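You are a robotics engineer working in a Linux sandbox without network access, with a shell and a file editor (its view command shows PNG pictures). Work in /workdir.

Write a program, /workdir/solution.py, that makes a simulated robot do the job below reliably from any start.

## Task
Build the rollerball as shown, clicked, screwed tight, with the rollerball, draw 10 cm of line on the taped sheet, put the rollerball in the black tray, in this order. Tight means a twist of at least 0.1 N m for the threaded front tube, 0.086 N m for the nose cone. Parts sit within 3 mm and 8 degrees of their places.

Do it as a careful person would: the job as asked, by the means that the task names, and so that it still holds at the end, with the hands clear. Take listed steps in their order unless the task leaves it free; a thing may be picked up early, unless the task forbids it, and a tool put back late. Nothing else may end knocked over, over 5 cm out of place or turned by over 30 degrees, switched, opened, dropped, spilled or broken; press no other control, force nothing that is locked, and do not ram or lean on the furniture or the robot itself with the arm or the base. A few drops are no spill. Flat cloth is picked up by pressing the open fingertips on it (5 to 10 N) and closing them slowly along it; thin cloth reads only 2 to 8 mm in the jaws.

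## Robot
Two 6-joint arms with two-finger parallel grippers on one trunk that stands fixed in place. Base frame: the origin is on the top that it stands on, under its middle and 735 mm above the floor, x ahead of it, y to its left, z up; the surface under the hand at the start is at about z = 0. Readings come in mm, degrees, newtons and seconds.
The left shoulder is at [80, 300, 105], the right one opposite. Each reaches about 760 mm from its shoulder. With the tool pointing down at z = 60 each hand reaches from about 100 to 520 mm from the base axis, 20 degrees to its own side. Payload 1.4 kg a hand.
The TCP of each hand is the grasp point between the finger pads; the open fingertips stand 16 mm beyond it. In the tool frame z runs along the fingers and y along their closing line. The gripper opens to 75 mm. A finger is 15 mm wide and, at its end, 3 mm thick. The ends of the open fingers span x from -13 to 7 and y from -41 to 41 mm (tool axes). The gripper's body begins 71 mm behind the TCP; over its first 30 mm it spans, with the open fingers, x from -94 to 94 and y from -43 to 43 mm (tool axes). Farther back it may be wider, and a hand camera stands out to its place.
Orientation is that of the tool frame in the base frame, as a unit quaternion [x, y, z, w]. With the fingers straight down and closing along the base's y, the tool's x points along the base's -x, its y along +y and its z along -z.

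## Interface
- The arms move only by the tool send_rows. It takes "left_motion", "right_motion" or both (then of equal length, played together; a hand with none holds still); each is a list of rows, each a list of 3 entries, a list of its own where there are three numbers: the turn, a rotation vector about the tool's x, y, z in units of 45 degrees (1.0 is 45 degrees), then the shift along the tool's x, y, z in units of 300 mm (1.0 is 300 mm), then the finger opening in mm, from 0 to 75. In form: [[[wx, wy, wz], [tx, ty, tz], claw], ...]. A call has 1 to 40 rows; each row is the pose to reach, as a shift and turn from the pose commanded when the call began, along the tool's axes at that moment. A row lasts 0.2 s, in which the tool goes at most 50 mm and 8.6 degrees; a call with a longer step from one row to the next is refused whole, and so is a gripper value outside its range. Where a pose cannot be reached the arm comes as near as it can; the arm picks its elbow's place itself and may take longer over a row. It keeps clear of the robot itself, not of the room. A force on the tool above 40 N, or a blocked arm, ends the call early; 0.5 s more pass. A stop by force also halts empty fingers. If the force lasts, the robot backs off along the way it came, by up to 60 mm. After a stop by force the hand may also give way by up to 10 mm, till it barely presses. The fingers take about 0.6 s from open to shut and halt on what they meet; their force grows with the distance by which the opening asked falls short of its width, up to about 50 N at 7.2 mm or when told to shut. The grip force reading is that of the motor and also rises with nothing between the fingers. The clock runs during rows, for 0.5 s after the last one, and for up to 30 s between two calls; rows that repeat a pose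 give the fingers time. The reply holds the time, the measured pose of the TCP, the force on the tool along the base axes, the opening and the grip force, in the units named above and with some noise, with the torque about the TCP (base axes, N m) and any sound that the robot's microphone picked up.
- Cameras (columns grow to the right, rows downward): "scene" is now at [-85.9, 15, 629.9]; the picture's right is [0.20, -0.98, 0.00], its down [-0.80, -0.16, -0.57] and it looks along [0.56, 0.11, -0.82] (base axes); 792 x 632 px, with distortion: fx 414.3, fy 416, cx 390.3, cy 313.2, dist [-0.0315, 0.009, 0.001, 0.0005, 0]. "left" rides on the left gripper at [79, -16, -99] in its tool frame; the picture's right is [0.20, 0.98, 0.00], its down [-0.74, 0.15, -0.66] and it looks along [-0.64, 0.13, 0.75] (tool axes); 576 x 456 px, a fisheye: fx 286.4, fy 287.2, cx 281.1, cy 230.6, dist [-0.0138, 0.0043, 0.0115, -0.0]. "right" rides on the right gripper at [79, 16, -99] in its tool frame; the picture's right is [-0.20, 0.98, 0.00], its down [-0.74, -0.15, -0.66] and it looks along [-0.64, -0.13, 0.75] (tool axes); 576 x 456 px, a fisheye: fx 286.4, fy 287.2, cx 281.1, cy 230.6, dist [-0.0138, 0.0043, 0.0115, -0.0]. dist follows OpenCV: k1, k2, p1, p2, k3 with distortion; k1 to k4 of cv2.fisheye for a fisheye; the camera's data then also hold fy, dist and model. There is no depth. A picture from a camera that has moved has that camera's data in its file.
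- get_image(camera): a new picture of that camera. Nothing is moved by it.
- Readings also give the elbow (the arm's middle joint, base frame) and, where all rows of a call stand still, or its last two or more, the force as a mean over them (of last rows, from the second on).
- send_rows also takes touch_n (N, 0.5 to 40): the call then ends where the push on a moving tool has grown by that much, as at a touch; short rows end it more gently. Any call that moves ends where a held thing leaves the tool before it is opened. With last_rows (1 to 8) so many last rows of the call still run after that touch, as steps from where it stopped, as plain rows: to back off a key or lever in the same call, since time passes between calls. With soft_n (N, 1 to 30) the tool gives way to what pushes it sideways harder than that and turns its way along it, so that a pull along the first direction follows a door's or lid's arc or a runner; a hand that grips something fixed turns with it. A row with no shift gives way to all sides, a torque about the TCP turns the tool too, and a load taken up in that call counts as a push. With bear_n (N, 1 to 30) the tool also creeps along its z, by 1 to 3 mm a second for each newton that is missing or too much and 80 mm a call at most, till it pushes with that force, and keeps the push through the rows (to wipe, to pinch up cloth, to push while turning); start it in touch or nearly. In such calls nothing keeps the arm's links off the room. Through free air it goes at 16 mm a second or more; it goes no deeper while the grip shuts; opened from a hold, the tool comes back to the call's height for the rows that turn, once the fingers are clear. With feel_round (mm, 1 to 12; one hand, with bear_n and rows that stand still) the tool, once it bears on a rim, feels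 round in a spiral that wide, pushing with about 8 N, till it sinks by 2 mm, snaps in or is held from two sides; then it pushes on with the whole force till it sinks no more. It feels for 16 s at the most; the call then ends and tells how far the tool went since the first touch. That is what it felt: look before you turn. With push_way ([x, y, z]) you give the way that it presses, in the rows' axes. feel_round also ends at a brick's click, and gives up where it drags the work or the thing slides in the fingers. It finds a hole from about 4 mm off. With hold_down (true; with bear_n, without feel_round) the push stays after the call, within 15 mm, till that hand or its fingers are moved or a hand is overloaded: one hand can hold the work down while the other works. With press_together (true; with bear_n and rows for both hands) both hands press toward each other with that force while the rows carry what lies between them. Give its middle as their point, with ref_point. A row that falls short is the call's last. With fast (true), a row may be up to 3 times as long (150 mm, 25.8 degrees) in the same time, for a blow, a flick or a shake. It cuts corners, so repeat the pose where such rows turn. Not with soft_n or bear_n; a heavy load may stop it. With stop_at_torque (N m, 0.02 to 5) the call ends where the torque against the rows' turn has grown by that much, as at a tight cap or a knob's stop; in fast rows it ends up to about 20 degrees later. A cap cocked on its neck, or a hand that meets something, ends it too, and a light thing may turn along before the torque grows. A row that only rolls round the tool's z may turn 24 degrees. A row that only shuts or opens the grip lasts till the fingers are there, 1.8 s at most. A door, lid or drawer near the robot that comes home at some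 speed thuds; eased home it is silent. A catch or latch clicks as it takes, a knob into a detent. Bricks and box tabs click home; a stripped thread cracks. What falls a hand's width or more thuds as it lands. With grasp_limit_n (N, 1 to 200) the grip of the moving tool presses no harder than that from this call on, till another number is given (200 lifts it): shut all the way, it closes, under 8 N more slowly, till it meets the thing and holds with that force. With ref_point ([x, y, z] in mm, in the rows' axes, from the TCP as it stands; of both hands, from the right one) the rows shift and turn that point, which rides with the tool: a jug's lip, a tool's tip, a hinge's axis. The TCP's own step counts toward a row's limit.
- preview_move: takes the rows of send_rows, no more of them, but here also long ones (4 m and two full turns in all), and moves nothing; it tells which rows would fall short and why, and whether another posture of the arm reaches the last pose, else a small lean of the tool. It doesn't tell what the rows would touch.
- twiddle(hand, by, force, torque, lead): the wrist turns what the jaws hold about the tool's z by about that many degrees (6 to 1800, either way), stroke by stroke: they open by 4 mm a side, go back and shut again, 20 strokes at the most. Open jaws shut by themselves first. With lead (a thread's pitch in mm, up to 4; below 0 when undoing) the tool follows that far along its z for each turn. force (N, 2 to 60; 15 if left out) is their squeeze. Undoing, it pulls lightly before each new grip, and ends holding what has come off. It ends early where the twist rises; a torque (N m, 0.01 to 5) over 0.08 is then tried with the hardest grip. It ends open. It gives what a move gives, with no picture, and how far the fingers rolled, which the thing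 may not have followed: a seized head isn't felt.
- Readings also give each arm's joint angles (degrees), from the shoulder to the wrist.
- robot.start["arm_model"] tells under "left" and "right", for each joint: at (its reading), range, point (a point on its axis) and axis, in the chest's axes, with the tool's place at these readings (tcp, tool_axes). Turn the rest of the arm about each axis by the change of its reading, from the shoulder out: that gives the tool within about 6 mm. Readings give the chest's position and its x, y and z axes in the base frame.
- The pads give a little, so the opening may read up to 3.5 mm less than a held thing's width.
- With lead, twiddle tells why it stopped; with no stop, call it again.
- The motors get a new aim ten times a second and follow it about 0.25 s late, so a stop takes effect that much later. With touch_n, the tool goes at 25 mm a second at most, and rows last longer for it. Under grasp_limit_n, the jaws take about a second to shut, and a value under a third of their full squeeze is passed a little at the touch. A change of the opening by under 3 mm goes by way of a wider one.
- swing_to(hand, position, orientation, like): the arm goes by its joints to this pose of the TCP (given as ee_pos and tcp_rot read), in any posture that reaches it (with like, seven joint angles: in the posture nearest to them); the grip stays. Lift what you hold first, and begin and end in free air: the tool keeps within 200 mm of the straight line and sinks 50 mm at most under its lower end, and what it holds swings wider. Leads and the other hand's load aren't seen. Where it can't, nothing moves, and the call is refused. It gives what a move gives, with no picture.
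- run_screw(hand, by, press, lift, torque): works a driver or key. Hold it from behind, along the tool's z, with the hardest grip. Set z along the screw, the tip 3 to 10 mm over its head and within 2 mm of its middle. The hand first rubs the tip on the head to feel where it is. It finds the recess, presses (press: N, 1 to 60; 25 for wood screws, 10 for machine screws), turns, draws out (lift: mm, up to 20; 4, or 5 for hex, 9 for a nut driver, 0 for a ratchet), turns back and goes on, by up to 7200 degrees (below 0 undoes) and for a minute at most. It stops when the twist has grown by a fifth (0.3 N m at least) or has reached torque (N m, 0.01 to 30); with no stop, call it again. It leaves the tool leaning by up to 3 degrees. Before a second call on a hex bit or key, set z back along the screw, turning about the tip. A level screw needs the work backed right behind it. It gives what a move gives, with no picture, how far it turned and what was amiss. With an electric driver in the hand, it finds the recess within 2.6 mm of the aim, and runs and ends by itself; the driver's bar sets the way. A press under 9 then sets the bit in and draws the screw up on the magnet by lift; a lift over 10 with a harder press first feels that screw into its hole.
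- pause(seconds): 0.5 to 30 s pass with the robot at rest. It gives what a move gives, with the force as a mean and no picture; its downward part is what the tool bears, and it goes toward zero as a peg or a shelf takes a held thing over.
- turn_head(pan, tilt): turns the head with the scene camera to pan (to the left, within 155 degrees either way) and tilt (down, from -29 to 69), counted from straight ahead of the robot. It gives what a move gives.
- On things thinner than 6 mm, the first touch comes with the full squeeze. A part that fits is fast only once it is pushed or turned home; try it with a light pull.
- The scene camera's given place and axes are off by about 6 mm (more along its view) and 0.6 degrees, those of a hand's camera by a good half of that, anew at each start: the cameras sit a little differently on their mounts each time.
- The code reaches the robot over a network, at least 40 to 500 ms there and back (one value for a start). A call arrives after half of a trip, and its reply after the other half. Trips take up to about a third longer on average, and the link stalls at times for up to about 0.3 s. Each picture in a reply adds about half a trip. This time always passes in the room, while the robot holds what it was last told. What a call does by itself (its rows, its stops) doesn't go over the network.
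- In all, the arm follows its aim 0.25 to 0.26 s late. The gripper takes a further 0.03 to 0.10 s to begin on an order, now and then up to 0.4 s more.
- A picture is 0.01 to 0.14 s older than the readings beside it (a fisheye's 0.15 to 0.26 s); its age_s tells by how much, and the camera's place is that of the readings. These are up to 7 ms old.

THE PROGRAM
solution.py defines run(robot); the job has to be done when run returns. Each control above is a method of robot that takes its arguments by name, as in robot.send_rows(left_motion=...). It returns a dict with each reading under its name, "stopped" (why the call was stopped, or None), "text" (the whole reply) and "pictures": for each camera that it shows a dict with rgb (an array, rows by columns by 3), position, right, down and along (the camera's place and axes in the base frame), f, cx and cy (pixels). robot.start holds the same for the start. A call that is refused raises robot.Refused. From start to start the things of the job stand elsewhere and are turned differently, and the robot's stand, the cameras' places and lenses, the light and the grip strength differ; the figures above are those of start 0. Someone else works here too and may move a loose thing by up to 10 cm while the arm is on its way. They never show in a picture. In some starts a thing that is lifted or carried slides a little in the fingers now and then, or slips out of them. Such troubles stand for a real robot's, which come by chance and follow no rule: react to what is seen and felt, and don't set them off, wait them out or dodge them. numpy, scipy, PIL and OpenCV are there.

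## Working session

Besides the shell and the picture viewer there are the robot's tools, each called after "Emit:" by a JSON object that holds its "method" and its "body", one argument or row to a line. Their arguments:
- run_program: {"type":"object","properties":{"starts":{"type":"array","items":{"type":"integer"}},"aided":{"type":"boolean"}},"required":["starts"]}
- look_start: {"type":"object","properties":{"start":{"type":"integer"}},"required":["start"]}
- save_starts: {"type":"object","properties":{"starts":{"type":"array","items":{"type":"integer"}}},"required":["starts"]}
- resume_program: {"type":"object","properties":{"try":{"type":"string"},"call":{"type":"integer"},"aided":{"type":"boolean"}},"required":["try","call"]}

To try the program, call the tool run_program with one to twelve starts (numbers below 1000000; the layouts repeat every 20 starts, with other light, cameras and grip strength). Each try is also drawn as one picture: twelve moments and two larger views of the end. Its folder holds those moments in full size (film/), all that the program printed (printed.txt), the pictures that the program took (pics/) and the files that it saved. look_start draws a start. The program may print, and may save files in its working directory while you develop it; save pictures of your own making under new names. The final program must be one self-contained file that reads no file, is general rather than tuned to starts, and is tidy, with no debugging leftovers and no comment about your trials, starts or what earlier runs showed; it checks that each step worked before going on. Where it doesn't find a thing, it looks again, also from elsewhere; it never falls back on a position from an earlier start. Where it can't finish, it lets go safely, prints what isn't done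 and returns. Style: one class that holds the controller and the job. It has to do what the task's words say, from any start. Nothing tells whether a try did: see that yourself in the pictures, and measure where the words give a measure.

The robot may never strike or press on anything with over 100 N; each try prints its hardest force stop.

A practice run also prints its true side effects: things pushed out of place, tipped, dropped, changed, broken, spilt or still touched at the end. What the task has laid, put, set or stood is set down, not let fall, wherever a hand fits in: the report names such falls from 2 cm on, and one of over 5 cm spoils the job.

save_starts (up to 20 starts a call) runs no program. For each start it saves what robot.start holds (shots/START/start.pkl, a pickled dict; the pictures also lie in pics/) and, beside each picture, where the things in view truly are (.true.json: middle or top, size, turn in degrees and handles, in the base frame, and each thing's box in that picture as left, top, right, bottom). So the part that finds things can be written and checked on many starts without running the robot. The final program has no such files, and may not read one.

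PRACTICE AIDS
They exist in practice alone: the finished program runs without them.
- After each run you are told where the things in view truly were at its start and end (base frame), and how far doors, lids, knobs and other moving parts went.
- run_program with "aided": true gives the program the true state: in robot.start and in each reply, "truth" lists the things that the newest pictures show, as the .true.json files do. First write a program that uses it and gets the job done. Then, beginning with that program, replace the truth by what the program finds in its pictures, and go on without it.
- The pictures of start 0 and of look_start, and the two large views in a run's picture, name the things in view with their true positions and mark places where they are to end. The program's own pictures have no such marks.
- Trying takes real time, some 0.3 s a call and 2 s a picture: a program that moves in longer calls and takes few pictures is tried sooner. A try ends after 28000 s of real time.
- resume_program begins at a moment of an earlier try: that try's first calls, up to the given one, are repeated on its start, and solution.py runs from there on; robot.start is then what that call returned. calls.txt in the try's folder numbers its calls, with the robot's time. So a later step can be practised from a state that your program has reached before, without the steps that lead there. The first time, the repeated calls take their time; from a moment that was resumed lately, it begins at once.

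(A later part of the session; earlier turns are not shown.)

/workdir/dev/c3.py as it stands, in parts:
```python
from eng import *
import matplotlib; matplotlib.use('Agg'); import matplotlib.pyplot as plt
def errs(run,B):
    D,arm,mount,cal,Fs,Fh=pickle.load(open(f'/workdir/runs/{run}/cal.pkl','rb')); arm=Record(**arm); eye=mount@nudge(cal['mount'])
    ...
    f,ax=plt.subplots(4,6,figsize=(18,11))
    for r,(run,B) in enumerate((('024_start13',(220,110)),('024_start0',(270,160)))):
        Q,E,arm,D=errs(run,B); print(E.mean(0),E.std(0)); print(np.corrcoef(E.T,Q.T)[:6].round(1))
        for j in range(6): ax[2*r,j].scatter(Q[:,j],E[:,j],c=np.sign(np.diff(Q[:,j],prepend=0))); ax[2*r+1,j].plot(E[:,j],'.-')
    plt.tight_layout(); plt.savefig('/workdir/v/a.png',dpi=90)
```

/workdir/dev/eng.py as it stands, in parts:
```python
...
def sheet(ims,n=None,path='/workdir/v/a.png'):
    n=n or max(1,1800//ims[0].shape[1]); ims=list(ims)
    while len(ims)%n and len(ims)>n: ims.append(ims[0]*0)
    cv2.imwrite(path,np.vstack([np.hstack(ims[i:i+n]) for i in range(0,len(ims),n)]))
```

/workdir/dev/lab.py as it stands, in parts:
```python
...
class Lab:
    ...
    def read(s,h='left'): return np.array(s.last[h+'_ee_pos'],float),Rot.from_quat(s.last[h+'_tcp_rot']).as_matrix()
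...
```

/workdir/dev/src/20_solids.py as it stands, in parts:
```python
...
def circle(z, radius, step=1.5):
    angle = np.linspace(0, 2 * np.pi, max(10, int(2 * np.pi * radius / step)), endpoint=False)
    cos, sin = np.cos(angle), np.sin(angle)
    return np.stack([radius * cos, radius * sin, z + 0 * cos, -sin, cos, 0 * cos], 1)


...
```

View /workdir/v/a.png

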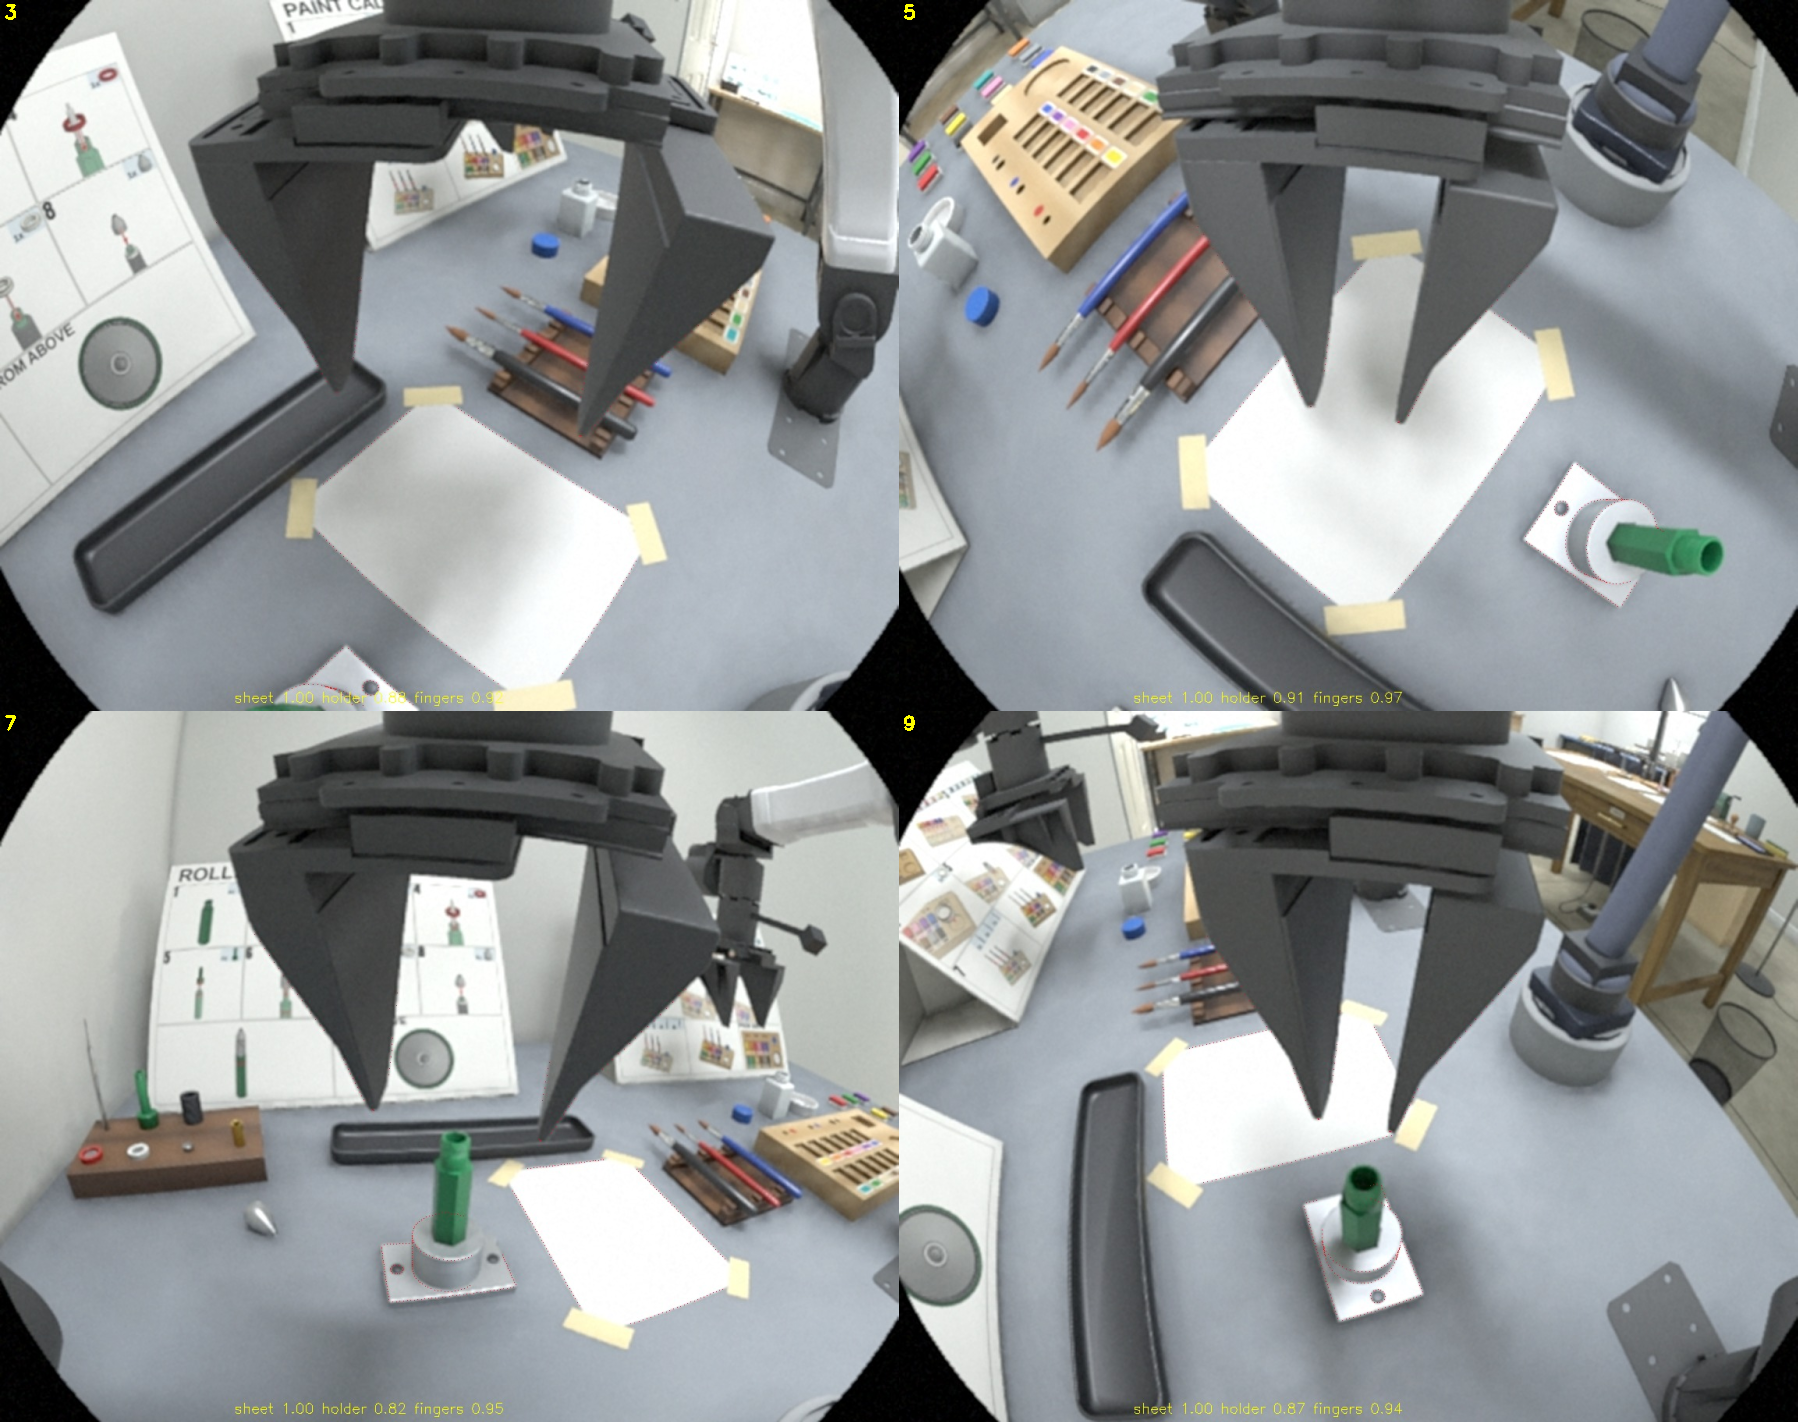

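```bash
cd /workdir/dev; cat >> eng.py <<'EOF'
def plot(x,y,c=None,w=250,h=190,title=''):
    im=np.full((h,w,3),255,np.uint8); x=np.array(x,float); y=np.array(y,float)
    for i in range(len(x)): cv2.circle(im,(int(10+(w-20)*(x[i]-x.min())/(np.ptp(x)+1e-9)),int(h-15-(h-35)*(y[i]-y.min())/(np.ptp(y)+1e-9))),2,(0,0,220) if c is not None and c[i]>0 else (200,60,0),-1)
    cv2.putText(im,f'{title} y {y.min():.2f}..{y.max():.2f}',(3,12),0,.4,0); cv2.putText(im,f'x {x.min():.0f}..{x.max():.0f}',(3,h-3),0,.4,0); im[0]=im[:,0]=0
    return im
EOF
python3 - <<'EOF'
s=open('/workdir/dev/c3.py').read()
s=s.replace("import matplotlib; matplotlib.use('Agg'); import matplotlib.pyplot as plt\n","")
s=s[:s.index("    f,ax=")]+"""    ims=[]
    for r,(run,B) in enumerate((('024_start13',(220,110)),('024_start0',(270,160)))):
        Q,E,arm,D=errs(run,B); print(E.mean(0),E.std(0)); print(np.corrcoef(E.T,Q.T)[:6].round(1))
        ims+=[plot(Q[:,j],E[:,j],np.diff(Q[:,j],prepend=0),title=f'J{j+1}') for j in range(6)]
    sheet(ims,6)
"""
open('/workdir/dev/c3.py','w').write(s)
EOF
python3 c3.py
```

```text
[ 1.83 -0.87  0.77 -2.11 -0.93 -2.49] [0.71 0.77 0.67 0.65 0.52 0.69]
[[ 1.   0.  -0.6  0.6  0.8  1.  -0.1 -0.8  0.7 -0.  -0.   0. ]
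 [ 0.   1.  -0.6  0.4 -0.3  0.   0.9  0.2 -0.1 -0.1  0.8  0.5]
 [-0.6 -0.6  1.  -0.8 -0.2 -0.6 -0.4  0.6 -0.6  0.3 -0.5 -0.4]
 [ 0.6  0.4 -0.8  1.   0.3  0.5  0.2 -0.6  0.6 -0.3  0.6  0.5]
 [ 0.8 -0.3 -0.2  0.3  1.   0.6 -0.3 -0.7  0.5 -0.3 -0.3 -0.2]
 [ 1.   0.  -0.6  0.5  0.6  1.  -0.1 -0.8  0.6  0.1 -0.  -0. ]]
[-1.96  0.79 -0.04  1.53 -1.84  0.64] [0.5  0.45 0.67 0.53 0.53 0.52]
[[ 1.   0.3 -0.4  0.5  0.6  0.9 -0.   0.5 -0.5  0.1 -0.1 -0.2]
 [ 0.3  1.  -0.8  0.5 -0.1  0.4 -0.8 -0.1 -0.1  0.3 -0.8 -0.3]
 [-0.4 -0.8  1.  -0.8 -0.2 -0.5  0.6 -0.2  0.4 -0.4  0.6  0.2]
 [ 0.5  0.5 -0.8  1.   0.6  0.6 -0.1  0.5 -0.6  0.4 -0.5 -0.2]
 [ 0.6 -0.1 -0.2  0.6  1.   0.7  0.5  0.9 -0.7  0.3  0.1  0.1]
 [ 0.9  0.4 -0.5  0.6  0.7  1.  -0.1  0.7 -0.7  0.4 -0.2 -0.2]]
```

View /workdir/v/a.png

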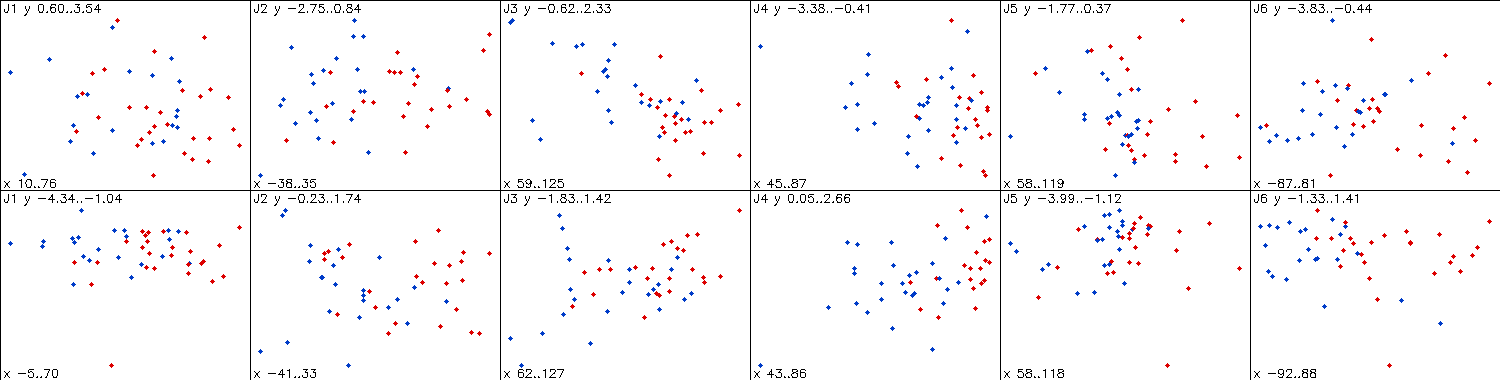

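```bash
cd /workdir/dev; ls; ls src; wc -l src/*; cat mk.sh; cat src/00_head.py src/10_geom.py src/20_solids.py
```

```text
003_start0.pkl
003_start5.pkl
005_start0.fit
005_start17.fit
__pycache__
base.py
c1.py
c2.py
c3.py
e1.py
e2.py
e3.py
e4.py
eng.py
f1.py
f10.py
f2.py
f3.py
f4.py
f5.py
f6.py
f7.py
f8.py
f9.py
fingers.pkl
fits.py
g1.py
g2.py
geo.py
hook.py
k1.py
kin.py
lab.py
mk.sh
mos.py
pnp.py
pnp2.py
rp.py
src
t1.py
t2.py
t3.py
t4.py
t5.py
t6.py
t7.py
t8.py
t9.py
x1.py
x10.py
x11.py
x12.py
x13.py
x2.py
x3.py
x4.py
x5.py
x6.py
x7.py
x8.py
x9.py
y1.py
y2.py
y3.py
y4.py
y5.py
00_head.py
10_geom.py
20_solids.py
25_things.py
30_vision.py
35_search.py
40_job.py
   16 src/00_head.py
  106 src/10_geom.py
   78 src/20_solids.py
   75 src/25_things.py
  159 src/30_vision.py
   45 src/35_search.py
  283 src/40_job.py
  762 total
#!/bin/bash
# dev build: sources + hooks (+ extra files)
cd /workdir/dev; cat src/*.py hook.py "$@" > /workdir/solution.py
"""Build the rollerball, draw a line with it and lay it in the tray, all with the left hand.

Lengths are in mm, angles in degrees, poses are 4 x 4 matrices. Things are found by fitting the
edges of simple solids to the pictures. The same fit calibrates the arm and its camera.
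"""
from types import SimpleNamespace as Record

import cv2
import numpy as np
from scipy.ndimage import map_coordinates
from scipy.spatial.transform import Rotation

UP = np.array([0.0, 0.0, 1.0])
JOINTS = [0, 1, 3, 4, 5, 6]  # the readings that belong to real joints


# ---------------------------------------------------------------- poses and the arm

def turn(x=0.0, y=0.0, z=0.0):
    """The rotation matrix of a rotation vector."""
    return cv2.Rodrigues(np.radians([x, y, z]))[0]


def angles(rotation):
    """The rotation vector of a rotation matrix or a pose."""
    return Rotation.from_matrix(rotation[:3, :3]).as_rotvec(degrees=True)


def pose(place=(0, 0, 0), rotation=None):
    result = np.eye(4)
    result[:3, 3] = place
    if rotation is not None:
        result[:3, :3] = rotation
    return result


def nudge(change):
    """The pose of three shifts and a rotation vector."""
    return pose(change[:3], turn(*change[3:]))


def inverse(frame):
    return pose(-frame[:3, :3].T @ frame[:3, 3], frame[:3, :3].T)


def carry(frame, points):
    return np.asarray(points, float) @ frame[:3, :3].T + frame[:3, 3]


def shifted(frame, shift):
    return pose(shift) @ frame


def turned(frame, rotation, point):
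    """A pose after a rotation about a point."""
    return pose(point - rotation @ point, rotation) @ frame


def length(vectors):
    return np.linalg.norm(vectors, axis=-1)


def unit(vectors):
    return vectors / np.maximum(length(vectors)[..., None], 1e-9)


def between(a, b):
    """The shortest rotation vector that takes direction a to direction b."""
    axis = np.cross(a, b)
    return unit(axis) * np.degrees(np.arctan2(length(axis), a @ b))


def heading(vector):
    return np.degrees(np.arctan2(vector[1], vector[0]))


def pointing(yaw, tilt):
    """The tool pointing down, tilted towards the heading yaw, with the closing line level."""
    return turn(z=yaw) @ turn(y=-tilt) @ np.diag([-1.0, 1.0, -1.0])


def arm_of(start):
    model, chest = start['arm_model']['left'], np.array(start['chest position'])
    tool = Rotation.from_matrix(np.array(model['tool_axes']).T).as_matrix()
    return Record(zero=np.array(model['at'])[JOINTS], limits=np.array(model['range'])[JOINTS],
                  points=np.array(model['point'])[JOINTS] + chest,
                  axes=unit(np.array(model['axis'])[JOINTS]), tool=pose(model['tcp'] + chest, tool))


def forward(arm, joints):
    """The tool's pose at these joint angles, and each joint's axis and a point on it."""
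    frame, axes, points = np.eye(4), [], []
    for axis, point, angle in zip(arm.axes, arm.points, joints - arm.zero):
        axes.append(frame[:3, :3] @ axis)
        points.append(carry(frame, point))
        rotation = turn(*axis * angle)
        frame = frame @ pose(point - rotation @ point, rotation)
    return frame @ arm.tool, np.array(axes), np.array(points)


def joints_for(arm, goal, joints, margin=0.0):
    """The joint angles nearest to a goal pose from a first guess, and what is left to go."""
    for _ in range(60):
        tool, axes, points = forward(arm, joints)
        left = np.r_[goal[:3, 3] - tool[:3, 3], 150 * np.radians(angles(goal @ inverse(tool)))]
        if length(left) < 0.005:
            break
        slope = np.vstack([np.cross(axes, tool[:3, 3] - points).T, 150 * axes.T])
        step = np.degrees(np.linalg.solve(slope.T @ slope + 4 * np.eye(6), slope.T @ left))
        step *= min(1.0, 25 / np.abs(step).max())
        joints = np.clip(joints + step, arm.limits[:, 0] + margin, arm.limits[:, 1] - margin)
    return joints, length(left)


def reading_error(arm, joints, offsets, sag):
    """What takes the tool's pose as read to its true pose: joint offsets and sag under its weight."""
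    tool, axes, points = forward(arm, joints)
    weight = tool[:3, 3] - 110 * tool[:3, 2]
    lever = (np.cross(weight - points[1:4], -UP) * axes[1:4]).sum(1) / 100
    return forward(arm, joints + offsets + np.r_[0, sag * lever, 0, 0])[0] @ inverse(tool)


# ---------------------------------------------------------------- solids
# A solid has edges(eye): points on its edges as seen from there, with their directions;
# holds(points, margin): which points lie inside it; and a bounding sphere (middle, reach).

def segment(a, b, step=1.5):
    a, b = np.asarray(a, float), np.asarray(b, float)
    count = max(1, int(length(b - a) / step))
    along = (np.arange(count)[:, None] + 0.5) / count
    return np.hstack([a + along * (b - a), np.tile(unit(b - a), (count, 1))])


def circle(z, radius, step=1.5):
    angle = np.linspace(0, 2 * np.pi, max(10, int(2 * np.pi * radius / step)), endpoint=False)
    cos, sin = np.cos(angle), np.sin(angle)
    return np.stack([radius * cos, radius * sin, z + 0 * cos, -sin, cos, 0 * cos], 1)


def lathe(outside, bore=0.0, rims=None, step=1.5):
    """A turned part. outside: (height, radius) from the bottom up; rims: the circles that show."""
    heights, radii = np.array(outside, float).T
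    if rims is None:
        rims = list(outside) + ([(heights[-1], bore)] if bore else [])

    def edges(eye):
        found = [circle(z, radius, step) for z, radius in rims]
        for (z0, r0), (z1, r1) in zip(outside, outside[1:]):
            if z1 - z0 < 2:
                continue
            cosine = (r0 + (r1 - r0) * (eye[2] - z0) / (z1 - z0)) / max(length(eye[:2]), 1e-6)
            for side in (-1, 1) if abs(cosine) < 1 else ():
                angle = np.arctan2(eye[1], eye[0]) + side * np.arccos(cosine)
                out = np.array([np.cos(angle), np.sin(angle), 0])
                found.append(segment(r0 * out + z0 * UP, r1 * out + z1 * UP, step))
        return np.vstack(found)

    def holds(points, margin):
        z, radius = points[..., 2], np.hypot(points[..., 0], points[..., 1])
        return ((z > heights[0] - margin) & (z < heights[-1] + margin)
                & (radius < np.interp(z, heights, radii) + margin) & (radius > (bore - margin if bore else -1)))

    return Record(edges=edges, holds=holds, middle=UP * (heights[0] + heights[-1]) / 2,
                  reach=np.hypot(np.ptp(heights) / 2, radii.max()))


def prism(corners, low, high, step=1.5, inset=0.0, upright=False):
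    """An upright prism over a convex, anticlockwise outline. Its top edges show, less an inset."""
    corners = np.c_[corners, np.zeros(len(corners))]
    sides = unit(np.roll(corners, -1, 0) - corners)
    normals = np.cross(sides, UP)
    found = [segment(a + inset * side + high * UP, b - inset * side + high * UP, step)
             for a, b, side in zip(corners, np.roll(corners, -1, 0), sides)]
    if upright:
        found += [segment(a + low * UP, a + high * UP, step) for a in corners]

    def holds(points, margin):
        return ((points[..., 2] > low - margin) & (points[..., 2] < high + margin)
                & (points @ normals.T < (corners * normals).sum(1) + margin).all(-1))

    middle = corners.mean(0)
    return Record(edges=lambda eye: np.vstack(found), holds=holds, middle=middle + UP * (low + high) / 2,
                  reach=np.hypot((high - low) / 2, length(corners - middle).max()))


def rectangle(size):
    return np.array([(1, 1), (-1, 1), (-1, -1), (1, -1)]) * np.array(size) / 2


def joined(*pieces):
    """One solid of several, each given with its shift."""
    pieces = [(solid, np.array(shift, float)) for solid, shift in pieces]
    middles = np.array([solid.middle + shift for solid, shift in pieces])
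    middle = (middles.min(0) + middles.max(0)) / 2
    return Record(
        edges=lambda eye: np.vstack([solid.edges(eye - shift) + np.r_[shift, 0, 0, 0] for solid, shift in pieces]),
        holds=lambda points, margin: np.any([solid.holds(points - shift, margin) for solid, shift in pieces], 0),
        middle=middle, reach=max(length(m - middle) + solid.reach for m, (solid, _) in zip(middles, pieces)))
```

```bash
cd /workdir/dev; cat src/25_things.py src/30_vision.py
```

```text
def fingers(gap):
    """The fingers at an opening, and the gripper's body, in the tool's frame."""
    back = np.array([(6.5, 2.8, 15.0), (6.75, 7.35, -11.5), (6.6, 25.9, -55.7)])
    front = np.array([(-4.4, 0.0, 16.0), (-17.5, 0.2, 2.3), (-50.0, 2.5, -33.2)])

    def edges(eye):
        found = []
        for side in (-1, 1):
            for line in (back, front) if side * eye[1] < gap / 2 - 6 else (back,):
                line = (line + [0, gap / 2, 0]) * [1, side, 1]
                found += [segment(a + (b - a) / 8, b - (b - a) / 8, 2) for a, b in zip(line, line[1:])]
            found.append(segment((7, side * (gap / 2 + 0.6), 14.7), (7, side * (gap / 2 + 1.2), 14.7), 0.19))
        return np.vstack(found)

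    def holds(points, margin):
        x, out, z = points[..., 0], np.abs(points[..., 1]) - gap / 2, points[..., 2]
        finger = ((z < 15.5 + margin) & (x < 6.6 + margin) & (out > -margin)
                  & (x > np.interp(z, (-66, -33, 2, 16), (-90, -50, -17.5, -4.4)) - margin)
                  & (out < np.interp(z, back[::-1, 2], back[::-1, 1]) + margin))
        return finger | ((z < margin - 62) & (x < 28 + margin) & (x > -94 - margin) & (out < 30 + margin))

    return Record(edges=edges, holds=holds, middle=np.array([-20, 0, -40.0]), reach=100.0)


# ---------------------------------------------------------------- the things of the job

SHEET_SIZE, BOARD_SIZE, TRAY_SIZE = (176, 125, 0.1), (170, 95, 26), (245, 55, 16)
SHEET = prism(rectangle(SHEET_SIZE[:2]), 0, SHEET_SIZE[2], step=3, inset=22)
BOARD = prism(rectangle(BOARD_SIZE[:2]), 0, BOARD_SIZE[2], step=3, inset=3)
TRAY = prism(rectangle(TRAY_SIZE[:2]), 0, TRAY_SIZE[2], step=3, inset=14)
SCREW_HEAD = lathe([(6.7, 3.85), (8.05, 3.85)], rims=[(8.05, 3.85)])
HOLDER = joined((prism(rectangle((48.5, 74.5)), 0, 6.7, step=2, inset=1), (0, 0, 0)),
                (lathe([(6.7, 20.75), (33.1, 20.75)], step=2), (0, 0, 0)),
                (SCREW_HEAD, (0, 30, 0)), (SCREW_HEAD, (0, -30, 0)))
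HEXAGON = [10.39 * turn(z=angle)[:2, 0] for angle in range(0, 360, 60)]
BARREL = joined((prism(HEXAGON, 0, 75, upright=True), (0, 0, 0)),
                (lathe([(75, 7.2), (91, 7.2)], 5.55, rims=[(91, 7.2), (91, 5.55)], step=1), (0, 0, 0)))
BARREL_FOOT, BARREL_LENGTH, PEN_LENGTH = 8, 91, 155


def part(name, outside, bore, place, grip, mouth, seat, rims=None, turns=0, tilt=10):
    """A part of the pen.

    place: where it stands, in the board's frame; grip: how far up it the fingertips hold it.
    Heights along the pen: its lower end meets the rim that it must pass at mouth, and ends at seat.
    """
    return Record(name=name, solid=lathe(outside, bore, rims, step=1), place=place, grip=grip, mouth=mouth,
                  seat=seat, turns=turns, tilt=tilt, height=outside[-1][0], radius=max(r for _, r in outside))


PARTS = [
    part('ink refill', [(0, 2.3), (9, 2.3), (9.01, 3), (100, 3), (104, 1.2), (124, 1.2), (125, 0.4)], 0,
         (-66, 26, 5), grip=76, mouth=91, seat=30, rims=[(0, 2.3), (9.01, 3)], tilt=15),
    part('brass weight', [(0, 4.8), (20, 4.8)], 3.2, (66, -26, 26), grip=15, mouth=155, seat=70, tilt=13),
    part('red band', [(0, 10.3), (6, 10.3)], 7.5, (-66, -26, 26), grip=3.5, mouth=91, seat=75),
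    part('threaded front tube', [(0, 10.3), (12, 10.3), (13.5, 5.1), (51, 5.1)], 3.4, (-22, 26, 26),
         grip=5.5, mouth=155, seat=81, turns=4, tilt=12),
    part('black grip sleeve', [(0, 9.6), (26, 9.6)], 5.5, (22, 26, 26), grip=12, mouth=132, seat=94, tilt=12),
    part('white ring', [(0, 8.8), (5, 8.8)], 5.5, (-22, -26, 26), grip=3.3, mouth=132, seat=120),
    part('nose cone', [(0, 8.8), (8, 8.8), (25, 2.7)], 1.3, (22, -26, 26), grip=4.5, mouth=155, seat=124.5,
         rims=[(0, 8.8), (25, 2.7), (25, 1.3)], turns=4.5, tilt=12),
]


TIPS = np.array([0.5, 0, 14])  # where the fingertips hold a part, in the tool's frame
SAFE_HEIGHT = 182  # fingertips at this height pass over the pen
JOINT_SLACK = 0.2  # by how much a joint may be off its calibration
CALIBRATION = {'offsets': (np.zeros(6), (0.01, 1.5, 1.5, 1.5, 1.5, 1.5)), 'sag': (np.full(3, 0.2), 0.3),
               'mount': (np.zeros(6), (3, 3, 3, 0.3, 0.3, 0.3))}
CALIBRATION_VIEWS = [  # over what, how far short of it, how high, yaw and tilt of the tool, opening
    ('sheet', 20, 150, 0, 5, 75), ('sheet', 20, 110, -75, 0, 50), ('sheet', 0, 110, -90, -25, 25),
    ('sheet', 20, 130, 70, 0, 25), ('holder', 70, 160, 30, 30, 50), ('holder', 0, 160, 70, 0, 75),
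    ('holder', 0, 160, -70, 0, 20), ('holder', 0, 160, 0, 0, 35), ('holder', 0, 200, 0, 12, 20)]


# ---------------------------------------------------------------- pictures

def to_pixels(lens, points):
    """Where points in the camera's frame show in its picture."""
    k, x, y, z = lens['dist'], points[..., 0], points[..., 1], points[..., 2]
    if lens['model'] == 'fisheye':
        off = np.maximum(np.hypot(x, y), 1e-9)
        angle = np.arctan2(off, z)
        a2 = angle * angle
        scale = angle * (1 + a2 * (k[0] + a2 * (k[1] + a2 * (k[2] + a2 * k[3])))) / off
        u, v = x * scale, y * scale
    else:
        a, b = x / np.maximum(z, 1), y / np.maximum(z, 1)
        r2 = np.minimum(a * a + b * b, 3)
        scale = 1 + r2 * (k[0] + r2 * (k[1] + r2 * k[4]))
        u = a * scale + 2 * k[2] * a * b + k[3] * (r2 + 2 * a * a)
        v = b * scale + 2 * k[3] * a * b + k[2] * (r2 + 2 * b * b)
    return np.stack([lens['f'] * u + lens['cx'], lens['fy'] * v + lens['cy']], -1)


def to_rays(lens, pixels):
    """The directions of a fisheye's pixels in the camera's frame."""
    k = lens['dist']
    flat = (np.asarray(pixels, float) - [lens['cx'], lens['cy']]) / [lens['f'], lens['fy']]
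    angle = off = length(flat)
    for _ in range(6):
        a2 = angle * angle
        angle = off / (1 + a2 * (k[0] + a2 * (k[1] + a2 * (k[2] + a2 * k[3]))))
    return np.concatenate([unit(flat) * np.sin(angle)[..., None], np.cos(angle)[..., None]], -1)


def camera_of(picture):
    axes = np.array([picture['right'], picture['down'], picture['along']]).T
    return pose(picture['position'], Rotation.from_matrix(axes).as_matrix())


def sample(image, pixels):
    """An image's values between its pixels."""
    where = [pixels[..., 1], pixels[..., 0]]
    if image.ndim == 2:
        return map_coordinates(image, where, order=1, mode='nearest')
    return np.stack([map_coordinates(plane, where, order=1, mode='nearest') for plane in np.moveaxis(image, 2, 0)], -1)


def in_picture(image, pixels, border=3):
    return ((pixels > border) & (pixels < np.array(image.shape[1::-1]) - 1 - border)).all(-1)


def edge_maps(image):
    """For eight directions, how clearly each pixel lies on an edge across that direction (0 to 1)."""
    smooth = cv2.GaussianBlur(255 * (image / 255) ** 0.7, (0, 0), 0.7)
    dx, dy = cv2.Sobel(smooth, -1, 1, 0, scale=0.125), cv2.Sobel(smooth, -1, 0, 1, scale=0.125)
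    slopes = np.array([length(dx * np.cos(a) + dy * np.sin(a)) for a in np.arange(8) * np.pi / 8])
    clear = np.maximum(slopes - np.roll(slopes, 4, 0), 0)
    return (clear / (clear + 9)).astype(np.float32)


def hidden(points, solid, frame, margin):
    """Which points in the camera's frame lie behind a solid."""
    rays, distance = unit(points), length(points)
    middle = carry(frame, solid.middle)
    near = length(np.cross(rays, middle)) < solid.reach + margin + 1
    depths = (rays[near] @ middle)[:, None] + np.arange(-solid.reach, solid.reach, 1.0)
    inside = solid.holds(carry(inverse(frame), rays[near, None] * depths[..., None]), margin)
    result = np.zeros(len(points), bool)
    result[near] = (inside & (depths < distance[near, None] - 0.7) & (depths > 20)).any(1)
    return result


def outline(shot, solid, frame, blockers=()):
    """The edge points of a solid that show in a shot, with their pixels and normals there.

    frame takes the solid to the camera's frame; blockers are (solid, frame, margin) likewise.
    """
    edges = solid.edges(inverse(frame)[:3, 3])
    edges = edges[in_picture(shot.image, to_pixels(shot.lens, carry(frame, edges[:, :3])))]
    for blocker in ((solid, frame, -0.25), *blockers):
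        edges = edges[~hidden(carry(frame, edges[:, :3]), *blocker)]
    pixels = to_pixels(shot.lens, carry(frame, edges[:, :3]))
    along = unit(to_pixels(shot.lens, carry(frame, edges[:, :3] + 0.1 * edges[:, 3:])) - pixels)
    return Record(points=edges[:, :3], pixels=pixels, normals=along[:, ::-1] * [1, -1])


def match_scores(shot, line, radius):
    """How well an outline fits the shot's edges at each whole shift of up to radius pixels."""
    if shot.maps is None:
        shot.maps = np.pad(edge_maps(shot.image), ((0, 0), (80, 80), (80, 80)))
    bins = np.round(np.arctan2(line.normals[:, 1], line.normals[:, 0]) * 8 / np.pi).astype(int) % 8
    total = np.zeros((2 * radius + 1, 2 * radius + 1), np.float32)
    for k, (u, v) in zip(bins, np.round(line.pixels).astype(int) + 80):
        total += shot.maps[k, v - radius:v + radius + 1, u - radius:u + radius + 1]
    return total / max(len(bins), 1)


def match(shot, line, radius):
    """The best shift of an outline, with a slight preference for small ones, and its score."""
    scores = match_scores(shot, line, radius)
    steps = np.arange(-radius, radius + 1)
    weighted = scores * (1 - 0.12 * (steps[:, None] ** 2 + steps ** 2) / radius ** 2)
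    v, u = np.unravel_index(weighted.argmax(), scores.shape)
    return np.array([u - radius, v - radius]), float(scores[v, u])


def trace(image, line, reach, shift=(0, 0), least=10):
    """The edge points found across an outline, within reach pixels of it."""
    steps = np.arange(-reach - 1.5, reach + 1.51, 0.5)
    start = line.pixels + shift
    across = start[:, None] + line.normals[:, None] * steps[:, None]
    along = (line.normals[:, ::-1] * [1, -1])[:, None]
    values = sum(sample(image, across + k * along) for k in (-1, 0, 1)) / 3
    slope = length(values[:, 4:] - values[:, :-4])
    steps, rows = steps[2:-2], np.arange(len(start))
    peak = np.clip((slope * np.exp(-0.7 * (steps / reach) ** 2)).argmax(1), 1, len(steps) - 2)
    for _ in range(2):
        peak = np.clip(peak + np.argmax([slope[rows, peak + k] for k in (-1, 0, 1)], 0) - 1, 1, len(steps) - 2)
    before, top, after = (slope[rows, peak + k] for k in (-1, 0, 1))
    offset = steps[peak] + 0.25 * (before - after) / np.minimum(before - 2 * top + after, -1e-6)
    good = (top > least) & (top >= before) & (top >= after)
    return Record(points=line.points[good], normals=line.normals[good],
                  pixels=(start + line.normals * offset[:, None])[good])


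def misfit(lens, found, frame):
    return ((to_pixels(lens, carry(frame, found.points)) - found.pixels) * found.normals).sum(1)


def adjust(values, priors, views, tolerance, rounds=3):
    """Change named values so that the solids' edges come to lie on the edges found.

    priors maps the names to be changed to (mean, spread). Each view has a lens, the names it
    depends on, frames(values) with the solids' poses in its camera, and found, their edges.
    """
    spans, size = {}, 0
    for name, (mean, _) in priors.items():
        spans[name] = np.arange(size, size + len(mean))
        size += len(mean)
    means = np.concatenate([mean for mean, _ in priors.values()])
    weights = np.concatenate([np.broadcast_to(spread, len(mean)) for mean, spread in priors.values()]) ** -2.0

    def misfits(view, trial):
        frames = view.frames(trial)
        return np.concatenate([misfit(view.lens, found, frames[name]) for name, found in view.found.items()])

    for _ in range(rounds):
        now = np.concatenate([values[name] for name in priors])
        normal, pull = np.diag(weights), weights * (now - means)
        for view in views:
            names = [name for name in view.names if name in priors]
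            left = misfits(view, values)
            slope = np.array([(misfits(view, {**values, name: values[name] + step}) - left) * 1000
                              for name in names for step in np.eye(len(values[name])) / 1000])
            trust = slope / (1 + (left / tolerance) ** 2) / max(tolerance, 0.7) ** 2
            which = np.concatenate([spans[name] for name in names])
            normal[np.ix_(which, which)] += trust @ slope.T
            pull[which] += trust @ left
        now = now - np.linalg.solve(normal, pull)
        values.update({name: now[span] for name, span in spans.items()})
```

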